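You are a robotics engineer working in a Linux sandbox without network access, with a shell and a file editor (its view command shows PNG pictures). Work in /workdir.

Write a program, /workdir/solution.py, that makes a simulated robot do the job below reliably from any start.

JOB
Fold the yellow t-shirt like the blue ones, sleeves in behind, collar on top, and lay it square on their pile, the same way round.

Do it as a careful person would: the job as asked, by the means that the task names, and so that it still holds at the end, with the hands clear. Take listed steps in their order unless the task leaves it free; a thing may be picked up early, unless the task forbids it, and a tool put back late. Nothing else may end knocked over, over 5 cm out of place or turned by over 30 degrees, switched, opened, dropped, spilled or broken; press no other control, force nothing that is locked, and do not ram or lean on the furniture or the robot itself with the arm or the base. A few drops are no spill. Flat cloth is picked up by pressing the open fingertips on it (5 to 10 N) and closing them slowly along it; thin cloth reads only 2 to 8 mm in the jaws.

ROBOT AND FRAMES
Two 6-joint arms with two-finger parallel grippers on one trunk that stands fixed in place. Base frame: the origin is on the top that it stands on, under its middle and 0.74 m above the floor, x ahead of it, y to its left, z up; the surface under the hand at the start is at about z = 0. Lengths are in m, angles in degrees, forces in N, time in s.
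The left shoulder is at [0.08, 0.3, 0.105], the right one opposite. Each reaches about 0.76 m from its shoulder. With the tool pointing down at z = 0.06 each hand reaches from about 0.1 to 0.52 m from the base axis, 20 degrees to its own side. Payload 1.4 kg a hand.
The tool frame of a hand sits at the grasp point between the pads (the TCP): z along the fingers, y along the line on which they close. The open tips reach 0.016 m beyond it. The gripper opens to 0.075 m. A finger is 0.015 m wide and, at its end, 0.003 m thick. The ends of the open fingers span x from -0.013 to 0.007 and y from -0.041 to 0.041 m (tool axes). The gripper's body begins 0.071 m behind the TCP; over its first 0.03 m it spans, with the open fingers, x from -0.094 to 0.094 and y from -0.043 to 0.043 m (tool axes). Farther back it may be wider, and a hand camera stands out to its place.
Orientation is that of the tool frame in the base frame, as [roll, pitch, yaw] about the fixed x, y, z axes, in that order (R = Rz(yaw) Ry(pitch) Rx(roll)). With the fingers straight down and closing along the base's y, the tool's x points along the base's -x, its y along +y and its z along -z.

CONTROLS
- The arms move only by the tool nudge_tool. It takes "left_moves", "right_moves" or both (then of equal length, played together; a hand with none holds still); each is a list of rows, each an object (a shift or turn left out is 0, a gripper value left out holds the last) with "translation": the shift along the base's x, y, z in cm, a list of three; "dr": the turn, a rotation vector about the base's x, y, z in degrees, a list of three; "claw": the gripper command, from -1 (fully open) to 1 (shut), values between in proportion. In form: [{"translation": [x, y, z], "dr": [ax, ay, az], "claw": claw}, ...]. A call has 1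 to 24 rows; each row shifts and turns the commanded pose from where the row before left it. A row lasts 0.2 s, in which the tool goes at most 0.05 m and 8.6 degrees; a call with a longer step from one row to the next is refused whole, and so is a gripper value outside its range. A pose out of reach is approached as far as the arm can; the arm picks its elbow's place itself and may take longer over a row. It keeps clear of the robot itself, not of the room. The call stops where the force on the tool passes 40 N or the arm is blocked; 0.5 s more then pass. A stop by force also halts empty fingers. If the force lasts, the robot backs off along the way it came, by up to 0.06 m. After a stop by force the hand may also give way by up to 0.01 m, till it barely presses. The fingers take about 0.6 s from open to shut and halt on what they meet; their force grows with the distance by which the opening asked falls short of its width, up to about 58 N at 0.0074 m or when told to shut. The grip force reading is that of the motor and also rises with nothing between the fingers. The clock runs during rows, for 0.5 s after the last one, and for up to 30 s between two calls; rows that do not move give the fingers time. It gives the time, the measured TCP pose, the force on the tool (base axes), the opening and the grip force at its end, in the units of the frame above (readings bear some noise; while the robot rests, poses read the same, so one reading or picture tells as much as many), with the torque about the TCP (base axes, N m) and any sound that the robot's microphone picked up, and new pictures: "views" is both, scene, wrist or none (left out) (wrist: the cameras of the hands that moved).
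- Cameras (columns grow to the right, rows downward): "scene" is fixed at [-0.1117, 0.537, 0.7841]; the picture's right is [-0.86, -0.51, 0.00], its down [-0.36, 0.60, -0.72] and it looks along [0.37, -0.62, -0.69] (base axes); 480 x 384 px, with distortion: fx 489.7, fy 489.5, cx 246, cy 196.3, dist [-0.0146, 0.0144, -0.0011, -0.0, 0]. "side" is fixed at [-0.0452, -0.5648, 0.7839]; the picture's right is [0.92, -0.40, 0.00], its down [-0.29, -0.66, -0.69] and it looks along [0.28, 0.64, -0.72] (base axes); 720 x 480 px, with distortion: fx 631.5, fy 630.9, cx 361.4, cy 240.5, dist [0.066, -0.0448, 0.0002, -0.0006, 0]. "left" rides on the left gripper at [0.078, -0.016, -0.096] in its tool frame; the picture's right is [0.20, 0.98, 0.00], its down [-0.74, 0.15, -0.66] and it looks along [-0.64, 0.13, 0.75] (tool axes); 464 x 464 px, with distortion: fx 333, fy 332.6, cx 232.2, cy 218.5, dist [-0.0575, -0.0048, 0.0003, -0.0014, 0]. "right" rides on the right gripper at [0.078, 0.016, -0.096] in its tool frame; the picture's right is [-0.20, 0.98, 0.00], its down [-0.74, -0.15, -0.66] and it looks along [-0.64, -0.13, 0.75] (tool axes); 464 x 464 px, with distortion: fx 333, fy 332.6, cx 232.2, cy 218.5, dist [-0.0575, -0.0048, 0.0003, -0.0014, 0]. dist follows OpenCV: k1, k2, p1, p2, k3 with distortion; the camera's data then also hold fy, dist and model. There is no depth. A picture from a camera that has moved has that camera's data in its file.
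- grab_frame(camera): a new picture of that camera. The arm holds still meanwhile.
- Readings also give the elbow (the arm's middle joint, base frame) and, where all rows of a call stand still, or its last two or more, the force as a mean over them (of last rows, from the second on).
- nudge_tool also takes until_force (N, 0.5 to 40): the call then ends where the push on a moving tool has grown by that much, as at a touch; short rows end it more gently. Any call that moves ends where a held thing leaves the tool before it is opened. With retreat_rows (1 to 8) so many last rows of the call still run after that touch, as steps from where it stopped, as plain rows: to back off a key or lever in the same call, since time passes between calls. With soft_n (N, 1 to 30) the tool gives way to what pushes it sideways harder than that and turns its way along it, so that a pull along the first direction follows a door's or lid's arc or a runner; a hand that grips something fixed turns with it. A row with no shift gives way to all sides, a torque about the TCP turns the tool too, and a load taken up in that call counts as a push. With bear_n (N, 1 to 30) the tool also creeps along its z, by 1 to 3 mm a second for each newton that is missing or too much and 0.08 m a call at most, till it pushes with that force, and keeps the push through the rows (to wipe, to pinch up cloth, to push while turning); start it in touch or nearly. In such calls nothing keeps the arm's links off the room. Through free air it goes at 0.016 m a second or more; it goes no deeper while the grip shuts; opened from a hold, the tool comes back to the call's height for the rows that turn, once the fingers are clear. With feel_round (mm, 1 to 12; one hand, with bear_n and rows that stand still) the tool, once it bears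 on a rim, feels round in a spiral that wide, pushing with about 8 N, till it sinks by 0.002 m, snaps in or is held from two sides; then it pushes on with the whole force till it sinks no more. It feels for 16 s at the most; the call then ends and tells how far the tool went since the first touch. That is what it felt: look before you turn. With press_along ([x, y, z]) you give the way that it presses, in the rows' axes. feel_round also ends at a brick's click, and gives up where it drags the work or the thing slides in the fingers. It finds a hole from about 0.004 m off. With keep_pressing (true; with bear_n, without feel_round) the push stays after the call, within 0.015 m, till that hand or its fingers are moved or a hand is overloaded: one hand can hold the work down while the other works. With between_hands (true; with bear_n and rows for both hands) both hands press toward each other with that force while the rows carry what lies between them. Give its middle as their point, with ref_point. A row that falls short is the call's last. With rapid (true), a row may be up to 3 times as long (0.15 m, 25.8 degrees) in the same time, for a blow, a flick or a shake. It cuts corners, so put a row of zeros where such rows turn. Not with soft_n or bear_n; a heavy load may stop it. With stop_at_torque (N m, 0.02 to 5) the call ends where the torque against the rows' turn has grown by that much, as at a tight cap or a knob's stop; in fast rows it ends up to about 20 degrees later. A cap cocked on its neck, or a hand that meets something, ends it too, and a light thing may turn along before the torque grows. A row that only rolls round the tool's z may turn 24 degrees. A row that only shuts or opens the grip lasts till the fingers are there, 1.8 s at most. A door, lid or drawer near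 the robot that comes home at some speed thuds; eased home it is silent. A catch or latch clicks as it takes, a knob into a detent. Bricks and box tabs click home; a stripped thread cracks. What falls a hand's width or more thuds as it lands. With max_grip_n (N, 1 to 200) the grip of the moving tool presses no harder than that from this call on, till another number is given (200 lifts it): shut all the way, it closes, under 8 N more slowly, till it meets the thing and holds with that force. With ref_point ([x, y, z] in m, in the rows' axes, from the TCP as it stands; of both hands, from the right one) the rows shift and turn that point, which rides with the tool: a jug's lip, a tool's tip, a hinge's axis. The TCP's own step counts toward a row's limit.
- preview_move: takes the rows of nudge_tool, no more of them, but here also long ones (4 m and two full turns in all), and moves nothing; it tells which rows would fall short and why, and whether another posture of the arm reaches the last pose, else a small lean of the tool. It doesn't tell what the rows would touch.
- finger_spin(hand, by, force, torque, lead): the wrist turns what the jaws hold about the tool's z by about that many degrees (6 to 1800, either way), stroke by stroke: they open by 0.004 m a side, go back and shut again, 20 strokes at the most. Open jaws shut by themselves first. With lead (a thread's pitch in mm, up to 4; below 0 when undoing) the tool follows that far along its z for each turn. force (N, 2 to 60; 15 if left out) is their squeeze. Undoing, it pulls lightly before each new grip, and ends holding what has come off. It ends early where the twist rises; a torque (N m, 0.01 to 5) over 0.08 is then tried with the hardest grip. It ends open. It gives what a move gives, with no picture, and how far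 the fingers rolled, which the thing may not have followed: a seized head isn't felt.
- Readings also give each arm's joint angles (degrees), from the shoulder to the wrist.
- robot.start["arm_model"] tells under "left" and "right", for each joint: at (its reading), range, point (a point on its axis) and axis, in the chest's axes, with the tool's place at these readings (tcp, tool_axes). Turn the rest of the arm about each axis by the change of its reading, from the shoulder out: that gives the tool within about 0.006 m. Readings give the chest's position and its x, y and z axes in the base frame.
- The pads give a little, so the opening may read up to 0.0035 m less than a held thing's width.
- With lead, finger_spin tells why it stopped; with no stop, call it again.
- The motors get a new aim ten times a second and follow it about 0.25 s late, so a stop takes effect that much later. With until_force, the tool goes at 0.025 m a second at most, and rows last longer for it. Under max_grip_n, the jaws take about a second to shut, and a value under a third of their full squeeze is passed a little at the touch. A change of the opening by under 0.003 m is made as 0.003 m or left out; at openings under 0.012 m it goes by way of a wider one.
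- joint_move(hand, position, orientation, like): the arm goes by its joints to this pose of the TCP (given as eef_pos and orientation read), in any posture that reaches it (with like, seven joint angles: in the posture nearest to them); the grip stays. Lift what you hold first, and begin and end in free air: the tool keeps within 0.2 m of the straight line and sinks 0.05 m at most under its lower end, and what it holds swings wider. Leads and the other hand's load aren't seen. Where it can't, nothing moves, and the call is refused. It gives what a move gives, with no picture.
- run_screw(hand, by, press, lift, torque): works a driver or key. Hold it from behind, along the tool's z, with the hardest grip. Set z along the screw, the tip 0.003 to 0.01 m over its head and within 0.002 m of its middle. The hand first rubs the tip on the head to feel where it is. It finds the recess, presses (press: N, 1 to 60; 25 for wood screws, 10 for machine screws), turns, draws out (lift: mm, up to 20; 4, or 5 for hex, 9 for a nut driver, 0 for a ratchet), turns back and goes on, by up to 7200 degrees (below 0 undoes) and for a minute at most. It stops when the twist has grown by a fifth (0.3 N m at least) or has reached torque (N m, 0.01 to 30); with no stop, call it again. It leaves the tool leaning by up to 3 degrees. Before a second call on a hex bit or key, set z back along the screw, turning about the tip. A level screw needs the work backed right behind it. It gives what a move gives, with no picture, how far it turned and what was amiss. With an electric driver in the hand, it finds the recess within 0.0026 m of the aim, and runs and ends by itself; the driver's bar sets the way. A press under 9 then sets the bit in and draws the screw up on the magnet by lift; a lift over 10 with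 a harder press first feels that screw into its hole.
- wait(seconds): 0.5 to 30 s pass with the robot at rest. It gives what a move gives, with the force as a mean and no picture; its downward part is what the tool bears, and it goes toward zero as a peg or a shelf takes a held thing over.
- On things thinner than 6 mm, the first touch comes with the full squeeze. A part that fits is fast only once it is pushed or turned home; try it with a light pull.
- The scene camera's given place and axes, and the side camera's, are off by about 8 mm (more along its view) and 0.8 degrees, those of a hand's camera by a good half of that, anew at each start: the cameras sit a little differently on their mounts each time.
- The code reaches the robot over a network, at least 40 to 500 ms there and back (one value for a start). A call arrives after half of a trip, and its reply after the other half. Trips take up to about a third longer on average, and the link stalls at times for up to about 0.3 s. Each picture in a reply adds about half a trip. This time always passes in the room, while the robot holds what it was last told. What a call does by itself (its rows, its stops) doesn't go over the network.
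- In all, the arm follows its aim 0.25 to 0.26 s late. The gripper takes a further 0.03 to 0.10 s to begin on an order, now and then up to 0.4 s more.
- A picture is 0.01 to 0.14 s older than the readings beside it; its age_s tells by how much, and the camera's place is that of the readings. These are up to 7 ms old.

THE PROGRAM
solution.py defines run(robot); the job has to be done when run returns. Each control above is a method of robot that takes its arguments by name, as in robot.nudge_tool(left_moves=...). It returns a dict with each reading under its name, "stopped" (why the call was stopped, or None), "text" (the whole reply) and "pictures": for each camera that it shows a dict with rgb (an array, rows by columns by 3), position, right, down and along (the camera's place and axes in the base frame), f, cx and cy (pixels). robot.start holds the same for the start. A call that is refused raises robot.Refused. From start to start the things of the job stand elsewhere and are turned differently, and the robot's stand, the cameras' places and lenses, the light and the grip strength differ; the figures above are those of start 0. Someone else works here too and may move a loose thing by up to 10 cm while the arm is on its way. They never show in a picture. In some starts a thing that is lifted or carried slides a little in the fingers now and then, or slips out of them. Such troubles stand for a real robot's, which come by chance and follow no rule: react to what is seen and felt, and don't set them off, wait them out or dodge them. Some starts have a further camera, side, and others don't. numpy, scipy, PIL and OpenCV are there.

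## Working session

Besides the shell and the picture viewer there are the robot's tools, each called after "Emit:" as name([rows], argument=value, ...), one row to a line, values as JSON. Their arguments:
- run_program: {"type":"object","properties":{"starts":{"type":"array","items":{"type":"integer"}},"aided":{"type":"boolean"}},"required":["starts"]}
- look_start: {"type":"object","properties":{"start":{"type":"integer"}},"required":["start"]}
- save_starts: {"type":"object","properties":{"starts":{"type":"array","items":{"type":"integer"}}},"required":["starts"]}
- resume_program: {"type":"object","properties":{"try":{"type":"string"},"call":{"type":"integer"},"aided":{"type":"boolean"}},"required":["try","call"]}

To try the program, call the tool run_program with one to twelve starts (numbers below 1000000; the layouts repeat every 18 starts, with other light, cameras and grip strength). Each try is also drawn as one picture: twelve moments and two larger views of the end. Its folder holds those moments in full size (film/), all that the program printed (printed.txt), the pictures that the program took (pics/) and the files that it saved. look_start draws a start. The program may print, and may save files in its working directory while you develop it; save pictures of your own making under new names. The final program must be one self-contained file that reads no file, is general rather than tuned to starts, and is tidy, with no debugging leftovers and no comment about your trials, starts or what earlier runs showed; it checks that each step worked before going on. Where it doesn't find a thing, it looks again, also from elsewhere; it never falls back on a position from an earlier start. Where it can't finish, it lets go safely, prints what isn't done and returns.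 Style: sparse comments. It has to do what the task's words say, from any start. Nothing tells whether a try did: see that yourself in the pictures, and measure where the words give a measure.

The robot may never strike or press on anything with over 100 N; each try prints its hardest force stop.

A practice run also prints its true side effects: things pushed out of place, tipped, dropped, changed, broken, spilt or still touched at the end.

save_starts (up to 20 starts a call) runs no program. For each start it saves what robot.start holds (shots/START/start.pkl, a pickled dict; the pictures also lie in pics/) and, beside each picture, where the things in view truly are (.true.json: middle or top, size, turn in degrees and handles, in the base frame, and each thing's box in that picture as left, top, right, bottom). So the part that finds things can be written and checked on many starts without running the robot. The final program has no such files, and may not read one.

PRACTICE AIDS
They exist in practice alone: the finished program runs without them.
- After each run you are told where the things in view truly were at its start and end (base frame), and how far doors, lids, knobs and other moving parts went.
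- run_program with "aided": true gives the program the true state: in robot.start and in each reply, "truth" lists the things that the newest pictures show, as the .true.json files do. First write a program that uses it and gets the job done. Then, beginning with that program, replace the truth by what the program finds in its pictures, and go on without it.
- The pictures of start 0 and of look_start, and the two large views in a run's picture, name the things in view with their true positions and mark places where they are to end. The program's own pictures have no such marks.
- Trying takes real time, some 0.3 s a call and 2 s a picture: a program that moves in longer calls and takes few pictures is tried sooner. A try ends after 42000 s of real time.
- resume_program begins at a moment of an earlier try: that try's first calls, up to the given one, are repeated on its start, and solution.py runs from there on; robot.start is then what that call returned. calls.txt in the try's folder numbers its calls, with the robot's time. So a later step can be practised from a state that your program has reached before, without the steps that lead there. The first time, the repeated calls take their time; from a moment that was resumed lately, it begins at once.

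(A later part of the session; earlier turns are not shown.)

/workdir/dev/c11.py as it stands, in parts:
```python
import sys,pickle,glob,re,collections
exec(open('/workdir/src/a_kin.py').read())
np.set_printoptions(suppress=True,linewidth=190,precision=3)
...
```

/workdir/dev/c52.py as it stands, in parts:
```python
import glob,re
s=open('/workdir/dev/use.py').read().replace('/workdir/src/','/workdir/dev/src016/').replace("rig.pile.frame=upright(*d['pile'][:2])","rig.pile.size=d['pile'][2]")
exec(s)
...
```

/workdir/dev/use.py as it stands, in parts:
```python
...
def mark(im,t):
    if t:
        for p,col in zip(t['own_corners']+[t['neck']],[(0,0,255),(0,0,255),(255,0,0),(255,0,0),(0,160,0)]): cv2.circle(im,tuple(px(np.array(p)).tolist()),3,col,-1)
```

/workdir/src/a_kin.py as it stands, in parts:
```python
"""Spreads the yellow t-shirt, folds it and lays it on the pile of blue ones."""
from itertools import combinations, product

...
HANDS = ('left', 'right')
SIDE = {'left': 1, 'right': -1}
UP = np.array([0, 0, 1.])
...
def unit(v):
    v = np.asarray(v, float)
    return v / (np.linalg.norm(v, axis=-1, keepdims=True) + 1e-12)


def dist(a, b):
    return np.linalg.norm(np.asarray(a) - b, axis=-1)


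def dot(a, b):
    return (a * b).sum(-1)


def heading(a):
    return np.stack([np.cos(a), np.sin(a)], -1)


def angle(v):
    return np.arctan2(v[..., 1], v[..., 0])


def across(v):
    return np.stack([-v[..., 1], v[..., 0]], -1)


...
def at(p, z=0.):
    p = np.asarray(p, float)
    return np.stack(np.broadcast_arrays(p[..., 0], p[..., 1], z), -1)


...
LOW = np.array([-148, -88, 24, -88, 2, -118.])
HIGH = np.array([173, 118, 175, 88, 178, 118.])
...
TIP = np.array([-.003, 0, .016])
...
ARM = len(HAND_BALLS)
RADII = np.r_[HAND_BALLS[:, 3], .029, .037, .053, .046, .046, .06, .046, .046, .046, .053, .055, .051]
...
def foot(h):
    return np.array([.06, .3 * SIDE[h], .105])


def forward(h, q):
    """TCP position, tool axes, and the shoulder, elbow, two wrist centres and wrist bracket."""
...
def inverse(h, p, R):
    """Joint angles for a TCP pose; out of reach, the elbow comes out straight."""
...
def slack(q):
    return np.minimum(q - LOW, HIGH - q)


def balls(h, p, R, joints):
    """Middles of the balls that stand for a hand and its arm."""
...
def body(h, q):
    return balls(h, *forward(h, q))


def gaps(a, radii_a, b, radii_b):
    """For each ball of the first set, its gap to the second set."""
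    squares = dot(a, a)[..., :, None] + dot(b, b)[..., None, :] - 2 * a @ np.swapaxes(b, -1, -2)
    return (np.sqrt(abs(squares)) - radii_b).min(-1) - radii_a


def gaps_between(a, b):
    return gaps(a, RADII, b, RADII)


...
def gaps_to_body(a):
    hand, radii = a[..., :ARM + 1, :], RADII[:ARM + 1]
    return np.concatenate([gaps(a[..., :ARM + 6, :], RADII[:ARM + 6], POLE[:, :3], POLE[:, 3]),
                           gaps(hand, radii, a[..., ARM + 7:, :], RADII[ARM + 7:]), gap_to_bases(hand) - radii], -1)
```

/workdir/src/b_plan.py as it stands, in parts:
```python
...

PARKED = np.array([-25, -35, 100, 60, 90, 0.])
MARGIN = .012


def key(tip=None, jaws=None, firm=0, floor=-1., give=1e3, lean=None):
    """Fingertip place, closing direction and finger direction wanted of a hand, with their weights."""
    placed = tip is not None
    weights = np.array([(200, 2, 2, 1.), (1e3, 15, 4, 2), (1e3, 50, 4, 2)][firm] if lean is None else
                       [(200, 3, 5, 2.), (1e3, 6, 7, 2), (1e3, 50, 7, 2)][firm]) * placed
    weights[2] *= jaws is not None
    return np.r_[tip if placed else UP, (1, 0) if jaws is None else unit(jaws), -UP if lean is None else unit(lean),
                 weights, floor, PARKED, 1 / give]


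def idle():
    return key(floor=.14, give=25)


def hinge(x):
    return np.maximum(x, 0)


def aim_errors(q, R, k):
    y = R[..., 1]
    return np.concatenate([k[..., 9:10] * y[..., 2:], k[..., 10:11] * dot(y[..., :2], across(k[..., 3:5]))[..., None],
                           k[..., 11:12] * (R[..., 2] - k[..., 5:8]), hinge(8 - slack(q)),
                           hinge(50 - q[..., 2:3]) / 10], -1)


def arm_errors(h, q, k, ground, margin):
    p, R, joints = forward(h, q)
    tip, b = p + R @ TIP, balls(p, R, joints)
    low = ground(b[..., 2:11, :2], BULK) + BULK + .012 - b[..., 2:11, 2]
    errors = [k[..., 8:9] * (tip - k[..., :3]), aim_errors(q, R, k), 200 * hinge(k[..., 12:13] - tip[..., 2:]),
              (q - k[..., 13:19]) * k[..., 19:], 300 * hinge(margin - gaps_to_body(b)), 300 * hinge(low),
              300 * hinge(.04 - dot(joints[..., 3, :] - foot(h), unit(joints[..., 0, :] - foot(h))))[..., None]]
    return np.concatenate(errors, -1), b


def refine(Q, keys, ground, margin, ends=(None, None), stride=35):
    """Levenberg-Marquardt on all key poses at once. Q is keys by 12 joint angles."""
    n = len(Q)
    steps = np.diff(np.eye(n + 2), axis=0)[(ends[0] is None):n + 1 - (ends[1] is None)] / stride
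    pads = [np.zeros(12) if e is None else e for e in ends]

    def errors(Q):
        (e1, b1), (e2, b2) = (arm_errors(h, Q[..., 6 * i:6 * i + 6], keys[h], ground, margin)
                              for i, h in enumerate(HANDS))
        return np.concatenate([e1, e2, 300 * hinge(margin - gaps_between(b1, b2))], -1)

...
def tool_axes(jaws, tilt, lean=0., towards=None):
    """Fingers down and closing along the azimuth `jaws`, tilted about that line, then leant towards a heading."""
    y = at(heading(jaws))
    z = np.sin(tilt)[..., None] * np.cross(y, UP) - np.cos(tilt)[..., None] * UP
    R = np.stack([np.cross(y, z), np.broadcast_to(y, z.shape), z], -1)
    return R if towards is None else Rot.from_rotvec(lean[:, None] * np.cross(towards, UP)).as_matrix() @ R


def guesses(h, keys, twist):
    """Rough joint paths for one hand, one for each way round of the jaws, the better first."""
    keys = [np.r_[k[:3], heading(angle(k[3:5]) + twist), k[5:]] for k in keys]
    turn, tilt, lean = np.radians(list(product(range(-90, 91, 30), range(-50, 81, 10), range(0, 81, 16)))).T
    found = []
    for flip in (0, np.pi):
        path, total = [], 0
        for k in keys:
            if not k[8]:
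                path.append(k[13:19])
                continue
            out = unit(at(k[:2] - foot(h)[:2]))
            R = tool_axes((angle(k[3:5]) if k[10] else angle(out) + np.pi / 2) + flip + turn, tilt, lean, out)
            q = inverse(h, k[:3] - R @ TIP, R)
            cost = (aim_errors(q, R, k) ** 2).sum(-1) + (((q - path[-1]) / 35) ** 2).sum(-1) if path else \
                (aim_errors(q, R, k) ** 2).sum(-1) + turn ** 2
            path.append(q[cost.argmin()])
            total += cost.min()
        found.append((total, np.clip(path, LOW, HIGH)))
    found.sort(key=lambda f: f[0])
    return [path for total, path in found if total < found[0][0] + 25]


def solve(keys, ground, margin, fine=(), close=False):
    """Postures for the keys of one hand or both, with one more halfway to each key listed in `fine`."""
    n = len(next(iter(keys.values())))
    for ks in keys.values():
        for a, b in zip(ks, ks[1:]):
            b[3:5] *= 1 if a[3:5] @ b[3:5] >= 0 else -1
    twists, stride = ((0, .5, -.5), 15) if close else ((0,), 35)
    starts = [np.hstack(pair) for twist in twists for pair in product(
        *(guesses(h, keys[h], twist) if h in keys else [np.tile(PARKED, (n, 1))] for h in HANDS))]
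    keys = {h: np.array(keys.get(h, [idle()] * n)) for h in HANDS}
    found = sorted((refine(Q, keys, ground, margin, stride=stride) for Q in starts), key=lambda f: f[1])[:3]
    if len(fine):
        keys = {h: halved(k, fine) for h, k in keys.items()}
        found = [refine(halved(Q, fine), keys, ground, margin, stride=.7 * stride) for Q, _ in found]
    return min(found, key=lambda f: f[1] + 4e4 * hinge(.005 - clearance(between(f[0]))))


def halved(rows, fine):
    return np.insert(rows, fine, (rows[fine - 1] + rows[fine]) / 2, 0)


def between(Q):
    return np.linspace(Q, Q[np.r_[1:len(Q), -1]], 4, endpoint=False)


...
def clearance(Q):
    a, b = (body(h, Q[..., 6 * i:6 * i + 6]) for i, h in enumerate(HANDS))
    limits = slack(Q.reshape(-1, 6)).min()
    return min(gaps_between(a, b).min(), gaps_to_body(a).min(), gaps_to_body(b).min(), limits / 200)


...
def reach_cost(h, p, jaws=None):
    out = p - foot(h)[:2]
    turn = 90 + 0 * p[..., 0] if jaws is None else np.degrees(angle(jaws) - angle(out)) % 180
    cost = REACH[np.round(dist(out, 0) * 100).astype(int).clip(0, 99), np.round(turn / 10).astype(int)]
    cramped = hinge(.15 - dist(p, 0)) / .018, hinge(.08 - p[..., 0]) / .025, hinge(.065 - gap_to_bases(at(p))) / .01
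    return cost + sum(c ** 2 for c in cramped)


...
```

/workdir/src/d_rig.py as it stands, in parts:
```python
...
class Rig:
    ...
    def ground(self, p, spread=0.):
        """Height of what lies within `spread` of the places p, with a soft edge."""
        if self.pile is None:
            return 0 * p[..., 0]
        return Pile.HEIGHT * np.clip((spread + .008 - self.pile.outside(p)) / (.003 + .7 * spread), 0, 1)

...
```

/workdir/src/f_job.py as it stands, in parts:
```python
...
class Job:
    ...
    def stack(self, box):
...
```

View /workdir/v/a.png

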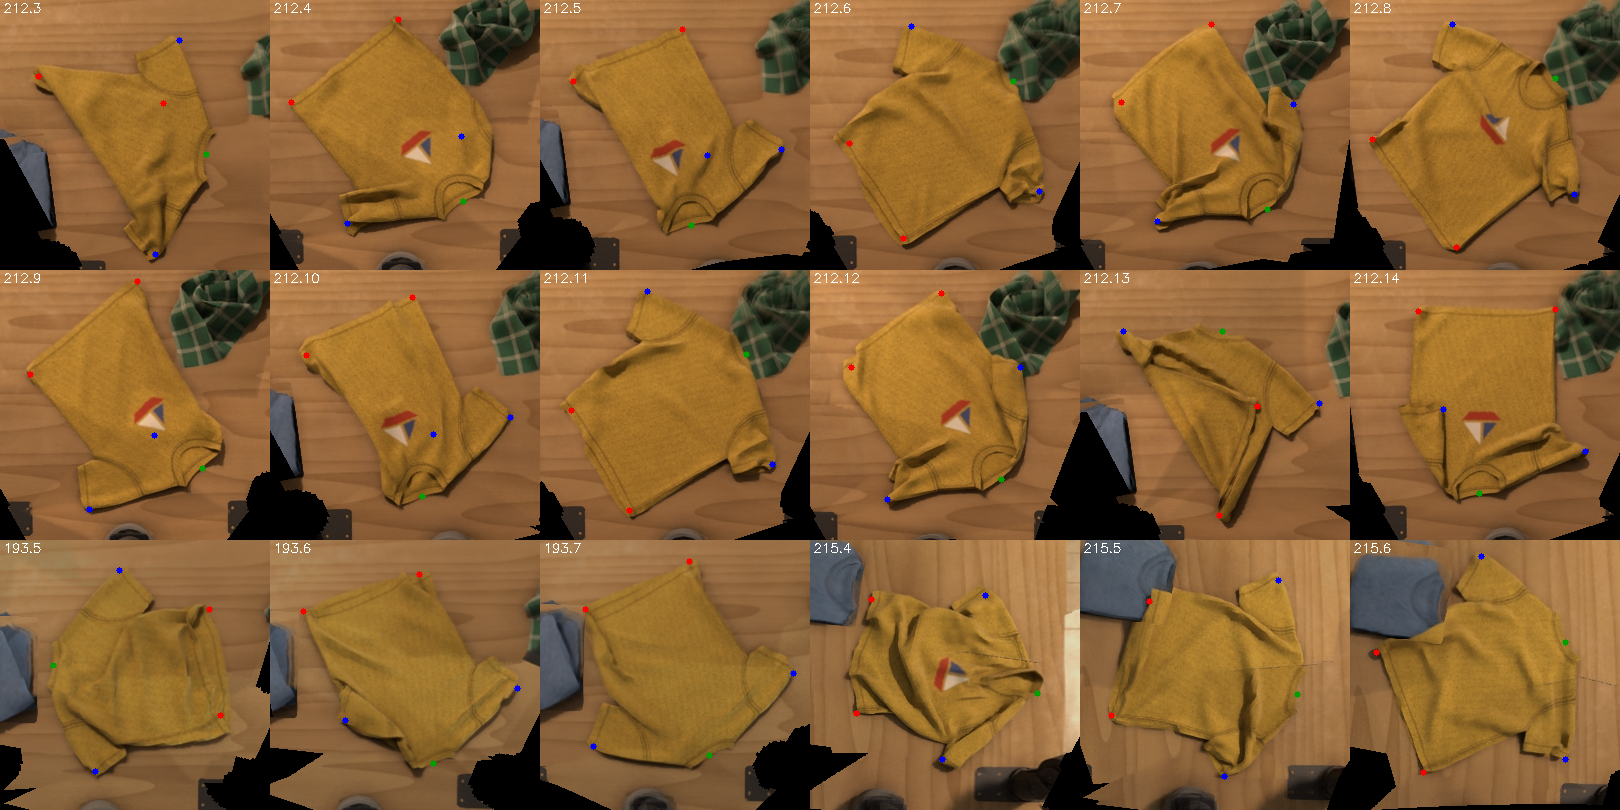

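```bash
cd /workdir && python3 - <<'EOF'
s=open('src/a_kin.py').read()
s=s.replace("from itertools import","from functools import lru_cache\nfrom itertools import")
open('src/a_kin.py','w').write(s)
s=open('src/b_plan.py').read()
a=s.index("PARKED = "); b=s.index("def refine(")
s=s[:a]+'''PARKED = np.array([-25, -35, 100, 60, 90, 0.])
MARGIN = .012
# Weights on the fingertips' place, on the jaws' being level, on their direction and on the fingers' lean; then a pinch's mark.
LOOSE, RELEASE, PINCH = range(3)
APART = np.array([(200, 2, 2, 1, 0), (1e3, 15, 4, 2, 0), (1e3, 50, 4, 2, 1)])
SIDE_BY_SIDE = np.array([(300, 2, 3, 2, 0), (1e3, 1, 4, 3, 0), (1e3, 50, 3, 3, 1)])
PAIR = .13


def key(tip=None, jaws=None, weights=APART[LOOSE], lean=-UP, floor=-1., give=1e3):
    """Fingertip place, closing direction and finger direction wanted of a hand, with their weights."""
    weights = weights * (tip is not None) * (1, 1, jaws is not None, 1, 1)
    return np.r_[UP if tip is None else tip, (1, 0) if jaws is None else unit(jaws), unit(lean), weights, floor, 1 / give]


def idle():
    return key(floor=.14, give=25)


def hinge(x):
    return np.maximum(x, 0)


def leaning(R):
    return np.arccos(np.clip(-R[..., 2, 2], -1, 1))


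def aimed(p, R, k):
    """The fingertips' place; a twisted pinch catches the cloth to one side of it."""
    y, jaws = R[..., :2, 1], k[..., 3:5]
    return p + R @ TIP + at(.014 * (k[..., 12] * dot(y, jaws) * dot(y, across(jaws)))[..., None] * across(jaws))


def aim_errors(q, R, k):
    y = R[..., 1]
    turned = np.stack([k[..., 9] * y[..., 2], k[..., 10] * dot(y[..., :2], across(k[..., 3:5])),
                       k[..., 12] * 30 * hinge(leaning(R) - .42), hinge(50 - q[..., 2]) / 10], -1)
    return np.concatenate([turned, k[..., 11:12] * (R[..., 2] - k[..., 5:8]), hinge(8 - slack(q))], -1)


def arm_errors(h, q, k, ground, margin):
    p, R, joints = forward(h, q)
    tip, b = aimed(p, R, k), balls(h, p, R, joints)
    bulk, radii = b[..., 4:ARM + 3, :], RADII[4:ARM + 3]
    low = ground(bulk[..., :2], radii + .01) + radii + .016 - bulk[..., 2]
    errors = [k[..., 8:9] * (tip - k[..., :3]), aim_errors(q, R, k), 200 * hinge(k[..., 13:14] - tip[..., 2:]),
              (q - PARKED) * k[..., 14:], 400 * hinge(margin - gaps_to_body(b)), 300 * hinge(low),
              300 * hinge(.04 - dot(joints[..., 3, :] - foot(h), unit(joints[..., 0, :] - foot(h))))[..., None]]
    return np.concatenate(errors, -1), b


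'''+s[b:]
s=s.replace("300 * hinge(margin - gaps_between(b1, b2))","400 * hinge(margin - gaps_between(b1, b2))")
a=s.index("def guesses("); b=s.index("def halved(")
s=s[:a]+'''def guesses(h, keys, twist):
    """Rough joint paths for one hand, one for each way round of the jaws."""
    keys = [np.r_[k[:3], heading(angle(k[3:5]) + twist), k[5:]] for k in keys]
    turn, tilt, lean = np.radians(list(product(range(-90, 91, 30), range(-50, 81, 10), range(0, 81, 16)))).T
    found = []
    for flip in (0, np.pi):
        path, total = [], 0
        for k in keys:
            if not k[8]:
                path.append(PARKED)
                continue
            out = unit(at(k[:2] - foot(h)[:2]))
            R = tool_axes((angle(k[3:5]) if k[10] else angle(out) + np.pi / 2) + flip + turn, tilt, lean, out)
            q = inverse(h, k[:3] - R @ TIP, R)
            step = abs(q - path[-1]) if path else 35 * turn[:, None]
            cost = (aim_errors(q, R, k) ** 2).sum(-1) + ((step / 35) ** 2 + (hinge(step - 60) / 4) ** 2).sum(-1)
            path.append(q[cost.argmin()])
            total += cost.min()
        found.append((total, np.clip(path, LOW, HIGH)))
    return [path for total, path in found if total < min(f[0] for f in found) + 60]


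def solve(keys, ground, margin, fine=(), close=False):
    """Postures for the keys of one hand or both, and those keys, with one more halfway to each that `fine` lists."""
    n = len(next(iter(keys.values())))
    for ks in keys.values():
        for a, b in zip(ks, ks[1:]):
            b[3:5] *= 1 if a[3:5] @ b[3:5] >= 0 else -1
    twists, stride = ((0, .5, -.5), 15) if close else ((0,), 30)
    starts = [np.hstack(pair) for twist in twists for pair in product(
        *(guesses(h, keys[h], twist) if h in keys else [np.tile(PARKED, (n, 1))] for h in HANDS))]
    keys = {h: np.array(keys.get(h, [idle()] * n)) for h in HANDS}
    found = sorted((refine(Q, keys, ground, margin, stride=stride) for Q in starts), key=lambda f: f[1])[:3]
    if len(fine):
        keys = {h: halved(k, fine) for h, k in keys.items()}
        found = [refine(halved(Q, fine), keys, ground, margin, stride=.7 * stride) for Q, _ in found]
    Q, cost = min(found, key=lambda f: f[1] + 4e4 * hinge(.005 - clearance(between(f[0]))))
    return Q, keys, cost


'''+s[b:]
s=s.replace("hinge(.15 - dist(p, 0)) / .018","hinge(.165 - dist(p, 0)) / .018")
s+='''

PAIR_PLACES = np.stack(np.meshgrid(np.arange(.08, .63, .02), np.arange(-.44, .45, .02), indexing='ij'), -1)


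@lru_cache
def pair_table():
    """How awkward two pinches side by side are, by the way that the pair faces and by its middle."""
    twist, tilt, flip = np.radians(list(product(range(-36, 37, 12), (-42, -30, -20, -10, 0, 10, 20, 30, 42), (0, 180)))).T
    ranks, table = np.unique(np.geomspace(1, 3000, 60).astype(int)) - 1, np.full((24, *PAIR_PLACES.shape[:2]), 99.)
    for i in range(10):
        way = heading(np.radians(15 * i))
        k, R = key(UP, way, SIDE_BY_SIDE[PINCH]), tool_axes(angle(way) + twist + flip, tilt)
        poses = {h: at(s * PAIR / 2 * across(way)) - aimed(0, R, k) for h, s in SIDE.items()}
        a, b = (balls(h, poses[h], R, np.zeros((len(R), 5, 3)))[:, :ARM] for h in HANDS)
        m, n = np.nonzero([gaps(one, RADII[:ARM], b, RADII[:ARM]).min(-1) > MARGIN - .003 for one in a])
        for j, row in enumerate(at(PAIR_PLACES)[:, :, None]):
            costs, bodies = [], []
            for h in HANDS:
                q = inverse(h, row + poses[h], R)
                cost, parts = (aim_errors(q, R, k) ** 2).sum(-1) + hinge(36 - q[..., 2]) ** 2, body(h, q)
                cost[cost < 99] += (hinge(MARGIN - gaps_to_body(parts[cost < 99]).min(-1)) / .002) ** 2
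                costs.append(cost)
                bodies.append(parts)
            cost = costs[0][:, m] + costs[1][:, n]
            live = np.nonzero(cost.min(1) < 99)[0][:, None]
            best = np.argsort(cost[live[:, 0]])[:, ranks]
            gap = gaps_between(bodies[0][live, m[best]], bodies[1][live, n[best]]).min(-1)
            table[i, j, live[:, 0]] = (cost[live, best] + (hinge(MARGIN - gap) / .002) ** 2).min(-1).clip(0, 99)
        table[-i] = table[i, :, ::-1]
    return np.pad(table, ((0, 1), (0, 0), (0, 0)), 'wrap')


def pair_cost(middle, way):
    """Cost of holding side by side, with the left hand on the left as seen along `way`."""
    index = [np.degrees(angle(way)) % 360 / 15, *np.moveaxis((middle - PAIR_PLACES[0, 0]) / .02, -1, 0)]
    index = np.array(np.broadcast_arrays(*index))
    return ndimage.map_coordinates(pair_table(), index.reshape(3, -1), order=1, cval=99).reshape(index.shape[1:])
'''
open('src/b_plan.py','w').write(s)
EOF
cat > dev/c54.py <<'EOF'
exec(open('/workdir/dev/use.py').read())
PAIR=float(sys.argv[1]); t=time.time(); T=pair_table(); print(time.time()-t, (T<10).mean(), (T<25).mean()); np.save('/tmp/pair_%s.npy'%sys.argv[1],T)
ims=[]
for a,t in zip(range(0,150,15),T):
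    im=cv2.applyColorMap((np.clip(t/25,0,1)*255).astype(np.uint8),cv2.COLORMAP_JET); im[t>98]=30; im=cv2.resize(im[::-1,::-1],None,fx=7,fy=7,interpolation=0)
    for x in (.2,.3,.4,.5): r=int((.63-x)/.02*7); im[r]=im[r]//2+100
    for y in (-.3,-.2,-.1,0,.1,.2,.3): c=int((.45-y)/.02*7); im[:,c]=im[:,c]//2+100
    cv2.putText(im,'v %d'%a,(3,14),0,.5,(255,255,255),1); ims.append(im)
cv2.imwrite('/tmp/p%s.png'%sys.argv[1],np.vstack([np.hstack(ims[:5]),np.hstack(ims[5:])]))
EOF
export OMP_NUM_THREADS=1 OPENBLAS_NUM_THREADS=1; python3 dev/c54.py .12 & python3 dev/c54.py .134; wait; python3 -c "
import cv2,numpy as np
cv2.imwrite('v/a.png',np.vstack([cv2.imread('/tmp/p.12.png'),cv2.imread('/tmp/p.134.png')]))"
```

```text
Traceback (most recent call last):
  File "/workdir/dev/c54.py", line 2, in <module>
    PAIR=float(sys.argv[1]); t=time.time(); T=pair_table(); print(time.time()-t, (T<10).mean(), (T<25).mean()); np.save('/tmp/pair_%s.npy'%sys.argv[1],T)
                                              ~~~~~~~~~~^^
  File "/workdir/src/b_plan.py", line 260, in pair_table
    cost, parts = (aim_errors(q, R, k) ** 2).sum(-1) + hinge(36 - q[..., 2]) ** 2, body(h, q)
                   ~~~~~~~~~~^^^^^^^^^
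  File "/workdir/src/b_plan.py", line 40, in aim_errors
    turned = np.stack([k[..., 9] * y[..., 2], k[..., 10] * dot(y[..., :2], across(k[..., 3:5])),
ValueError: all input arrays must have the same shape
Traceback (most recent call last):
  File "/workdir/dev/c54.py", line 2, in <module>
    PAIR=float(sys.argv[1]); t=time.time(); T=pair_table(); print(time.time()-t, (T<10).mean(), (T<25).mean()); np.save('/tmp/pair_%s.npy'%sys.argv[1],T)
                                              ~~~~~~~~~~^^
  File "/workdir/src/b_plan.py", line 260, in pair_table
    cost, parts = (aim_errors(q, R, k) ** 2).sum(-1) + hinge(36 - q[..., 2]) ** 2, body(h, q)
                   ~~~~~~~~~~^^^^^^^^^
  File "/workdir/src/b_plan.py", line 40, in aim_errors
    turned = np.stack([k[..., 9] * y[..., 2], k[..., 10] * dot(y[..., :2], across(k[..., 3:5])),
ValueError: all input arrays must have the same shape
[ WARN:0@0.006] global loadsave.cpp:275 findDecoder imread_('/tmp/p.12.png'): can't open/read file: check file path/integrity
[ WARN:0@0.006] global loadsave.cpp:275 findDecoder imread_('/tmp/p.134.png'): can't open/read file: check file path/integrity
Traceback (most recent call last):
  File "<string>", line 3, in <module>
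    cv2.imwrite('v/a.png',np.vstack([cv2.imread('/tmp/p.12.png'),cv2.imread('/tmp/p.134.png')]))
    ~~~~~~~~~~~^^^^^^^^^^^^^^^^^^^^^^^^^^^^^^^^^^^^^^^^^^^^^^^^^^^^^^^^^^^^^^^^^^^^^^^^^^^^^^^^^
cv2.error: OpenCV(4.12.0) :-1: error: (-5:Bad argument) in function 'imwrite'
> Overload resolution failed:
>  - img data type = object is not supported
>  - Expected Ptr<cv::UMat> for argument 'img'
```

```bash
cd /workdir && python3 - <<'EOF'
s=open('src/b_plan.py').read()
s=s.replace("""            costs, bodies = [], []
""","""            costs, bodies, axes = [], [], np.broadcast_to(R, (len(row), *R.shape))
""").replace("cost, parts = (aim_errors(q, R, k)","cost, parts = (aim_errors(q, axes, k)")
open('src/b_plan.py','w').write(s)
EOF
export OMP_NUM_THREADS=1 OPENBLAS_NUM_THREADS=1; python3 dev/c54.py .12 & python3 dev/c54.py .134; wait; python3 -c "
import cv2,numpy as np
cv2.imwrite('v/a.png',np.vstack([cv2.imread('/tmp/p.12.png'),cv2.imread('/tmp/p.134.png')]))" 2>&1 | tail -1
```

```text
13.536417961120605 0.1775873015873016 0.22577777777777777
13.676876544952393 0.1793015873015873 0.230984126984127
```

```bash
cd /workdir; ls; ls src dev | head -150; wc -l src/*; cat mk2.sh
```

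```text
__pycache__
dev
mk.sh
mk2.sh
pics
runs
shots
solution.py
src
start0
v
dev:
arms.py
c1.py
c10.py
c11.py
c12.py
c13.py
c14.py
c15.py
c16.py
c17.py
c18.py
c19.py
c2.py
c20.py
c21.py
c22.py
c23.py
c24.py
c25.py
c26.py
c27.py
c28.py
c29.py
c3.py
c30.py
c31.py
c32.py
c33.py
c34.py
c35.py
c36.py
c37.py
c38.py
c39.py
c4.py
c40.py
c41.py
c42.py
c43.py
c44.py
c45.py
c46.py
c47.py
c48.py
c49.py
c5.py
c50.py
c51.py
c52.py
c53.py
c54.py
c6.py
c7.py
c8.py
c9.py
cl.py
devlog.py
e1.py
e2.py
e3.py
e4.py
fake.py
fake2.py
fake3.py
fit.py
fk.sh
kin.py
ld.py
lib.py
mont.py
ops.sh
pin.py
s1.py
s2.py
s3.py
s4.py
s5.py
s6.py
s7.py
sheet.py
src011
src016
t.py
use.py
vs.py
x1.py
x2.py
x3.py
x4.py
x5.py

src:
a_kin.py
b_plan.py
c_cam.py
d_rig.py
e_shirt.py
f_job.py
  158 src/a_kin.py
  277 src/b_plan.py
  334 src/c_cam.py
  265 src/d_rig.py
  190 src/e_shirt.py
  440 src/f_job.py
 1664 total
#!/bin/sh
cd /workdir; if [ $# -gt 0 ]; then cat src/[a-y]*.py dev/devlog.py "$@" > solution.py; else cat src/*.py > solution.py; fi; python3 -m py_compile solution.py
```

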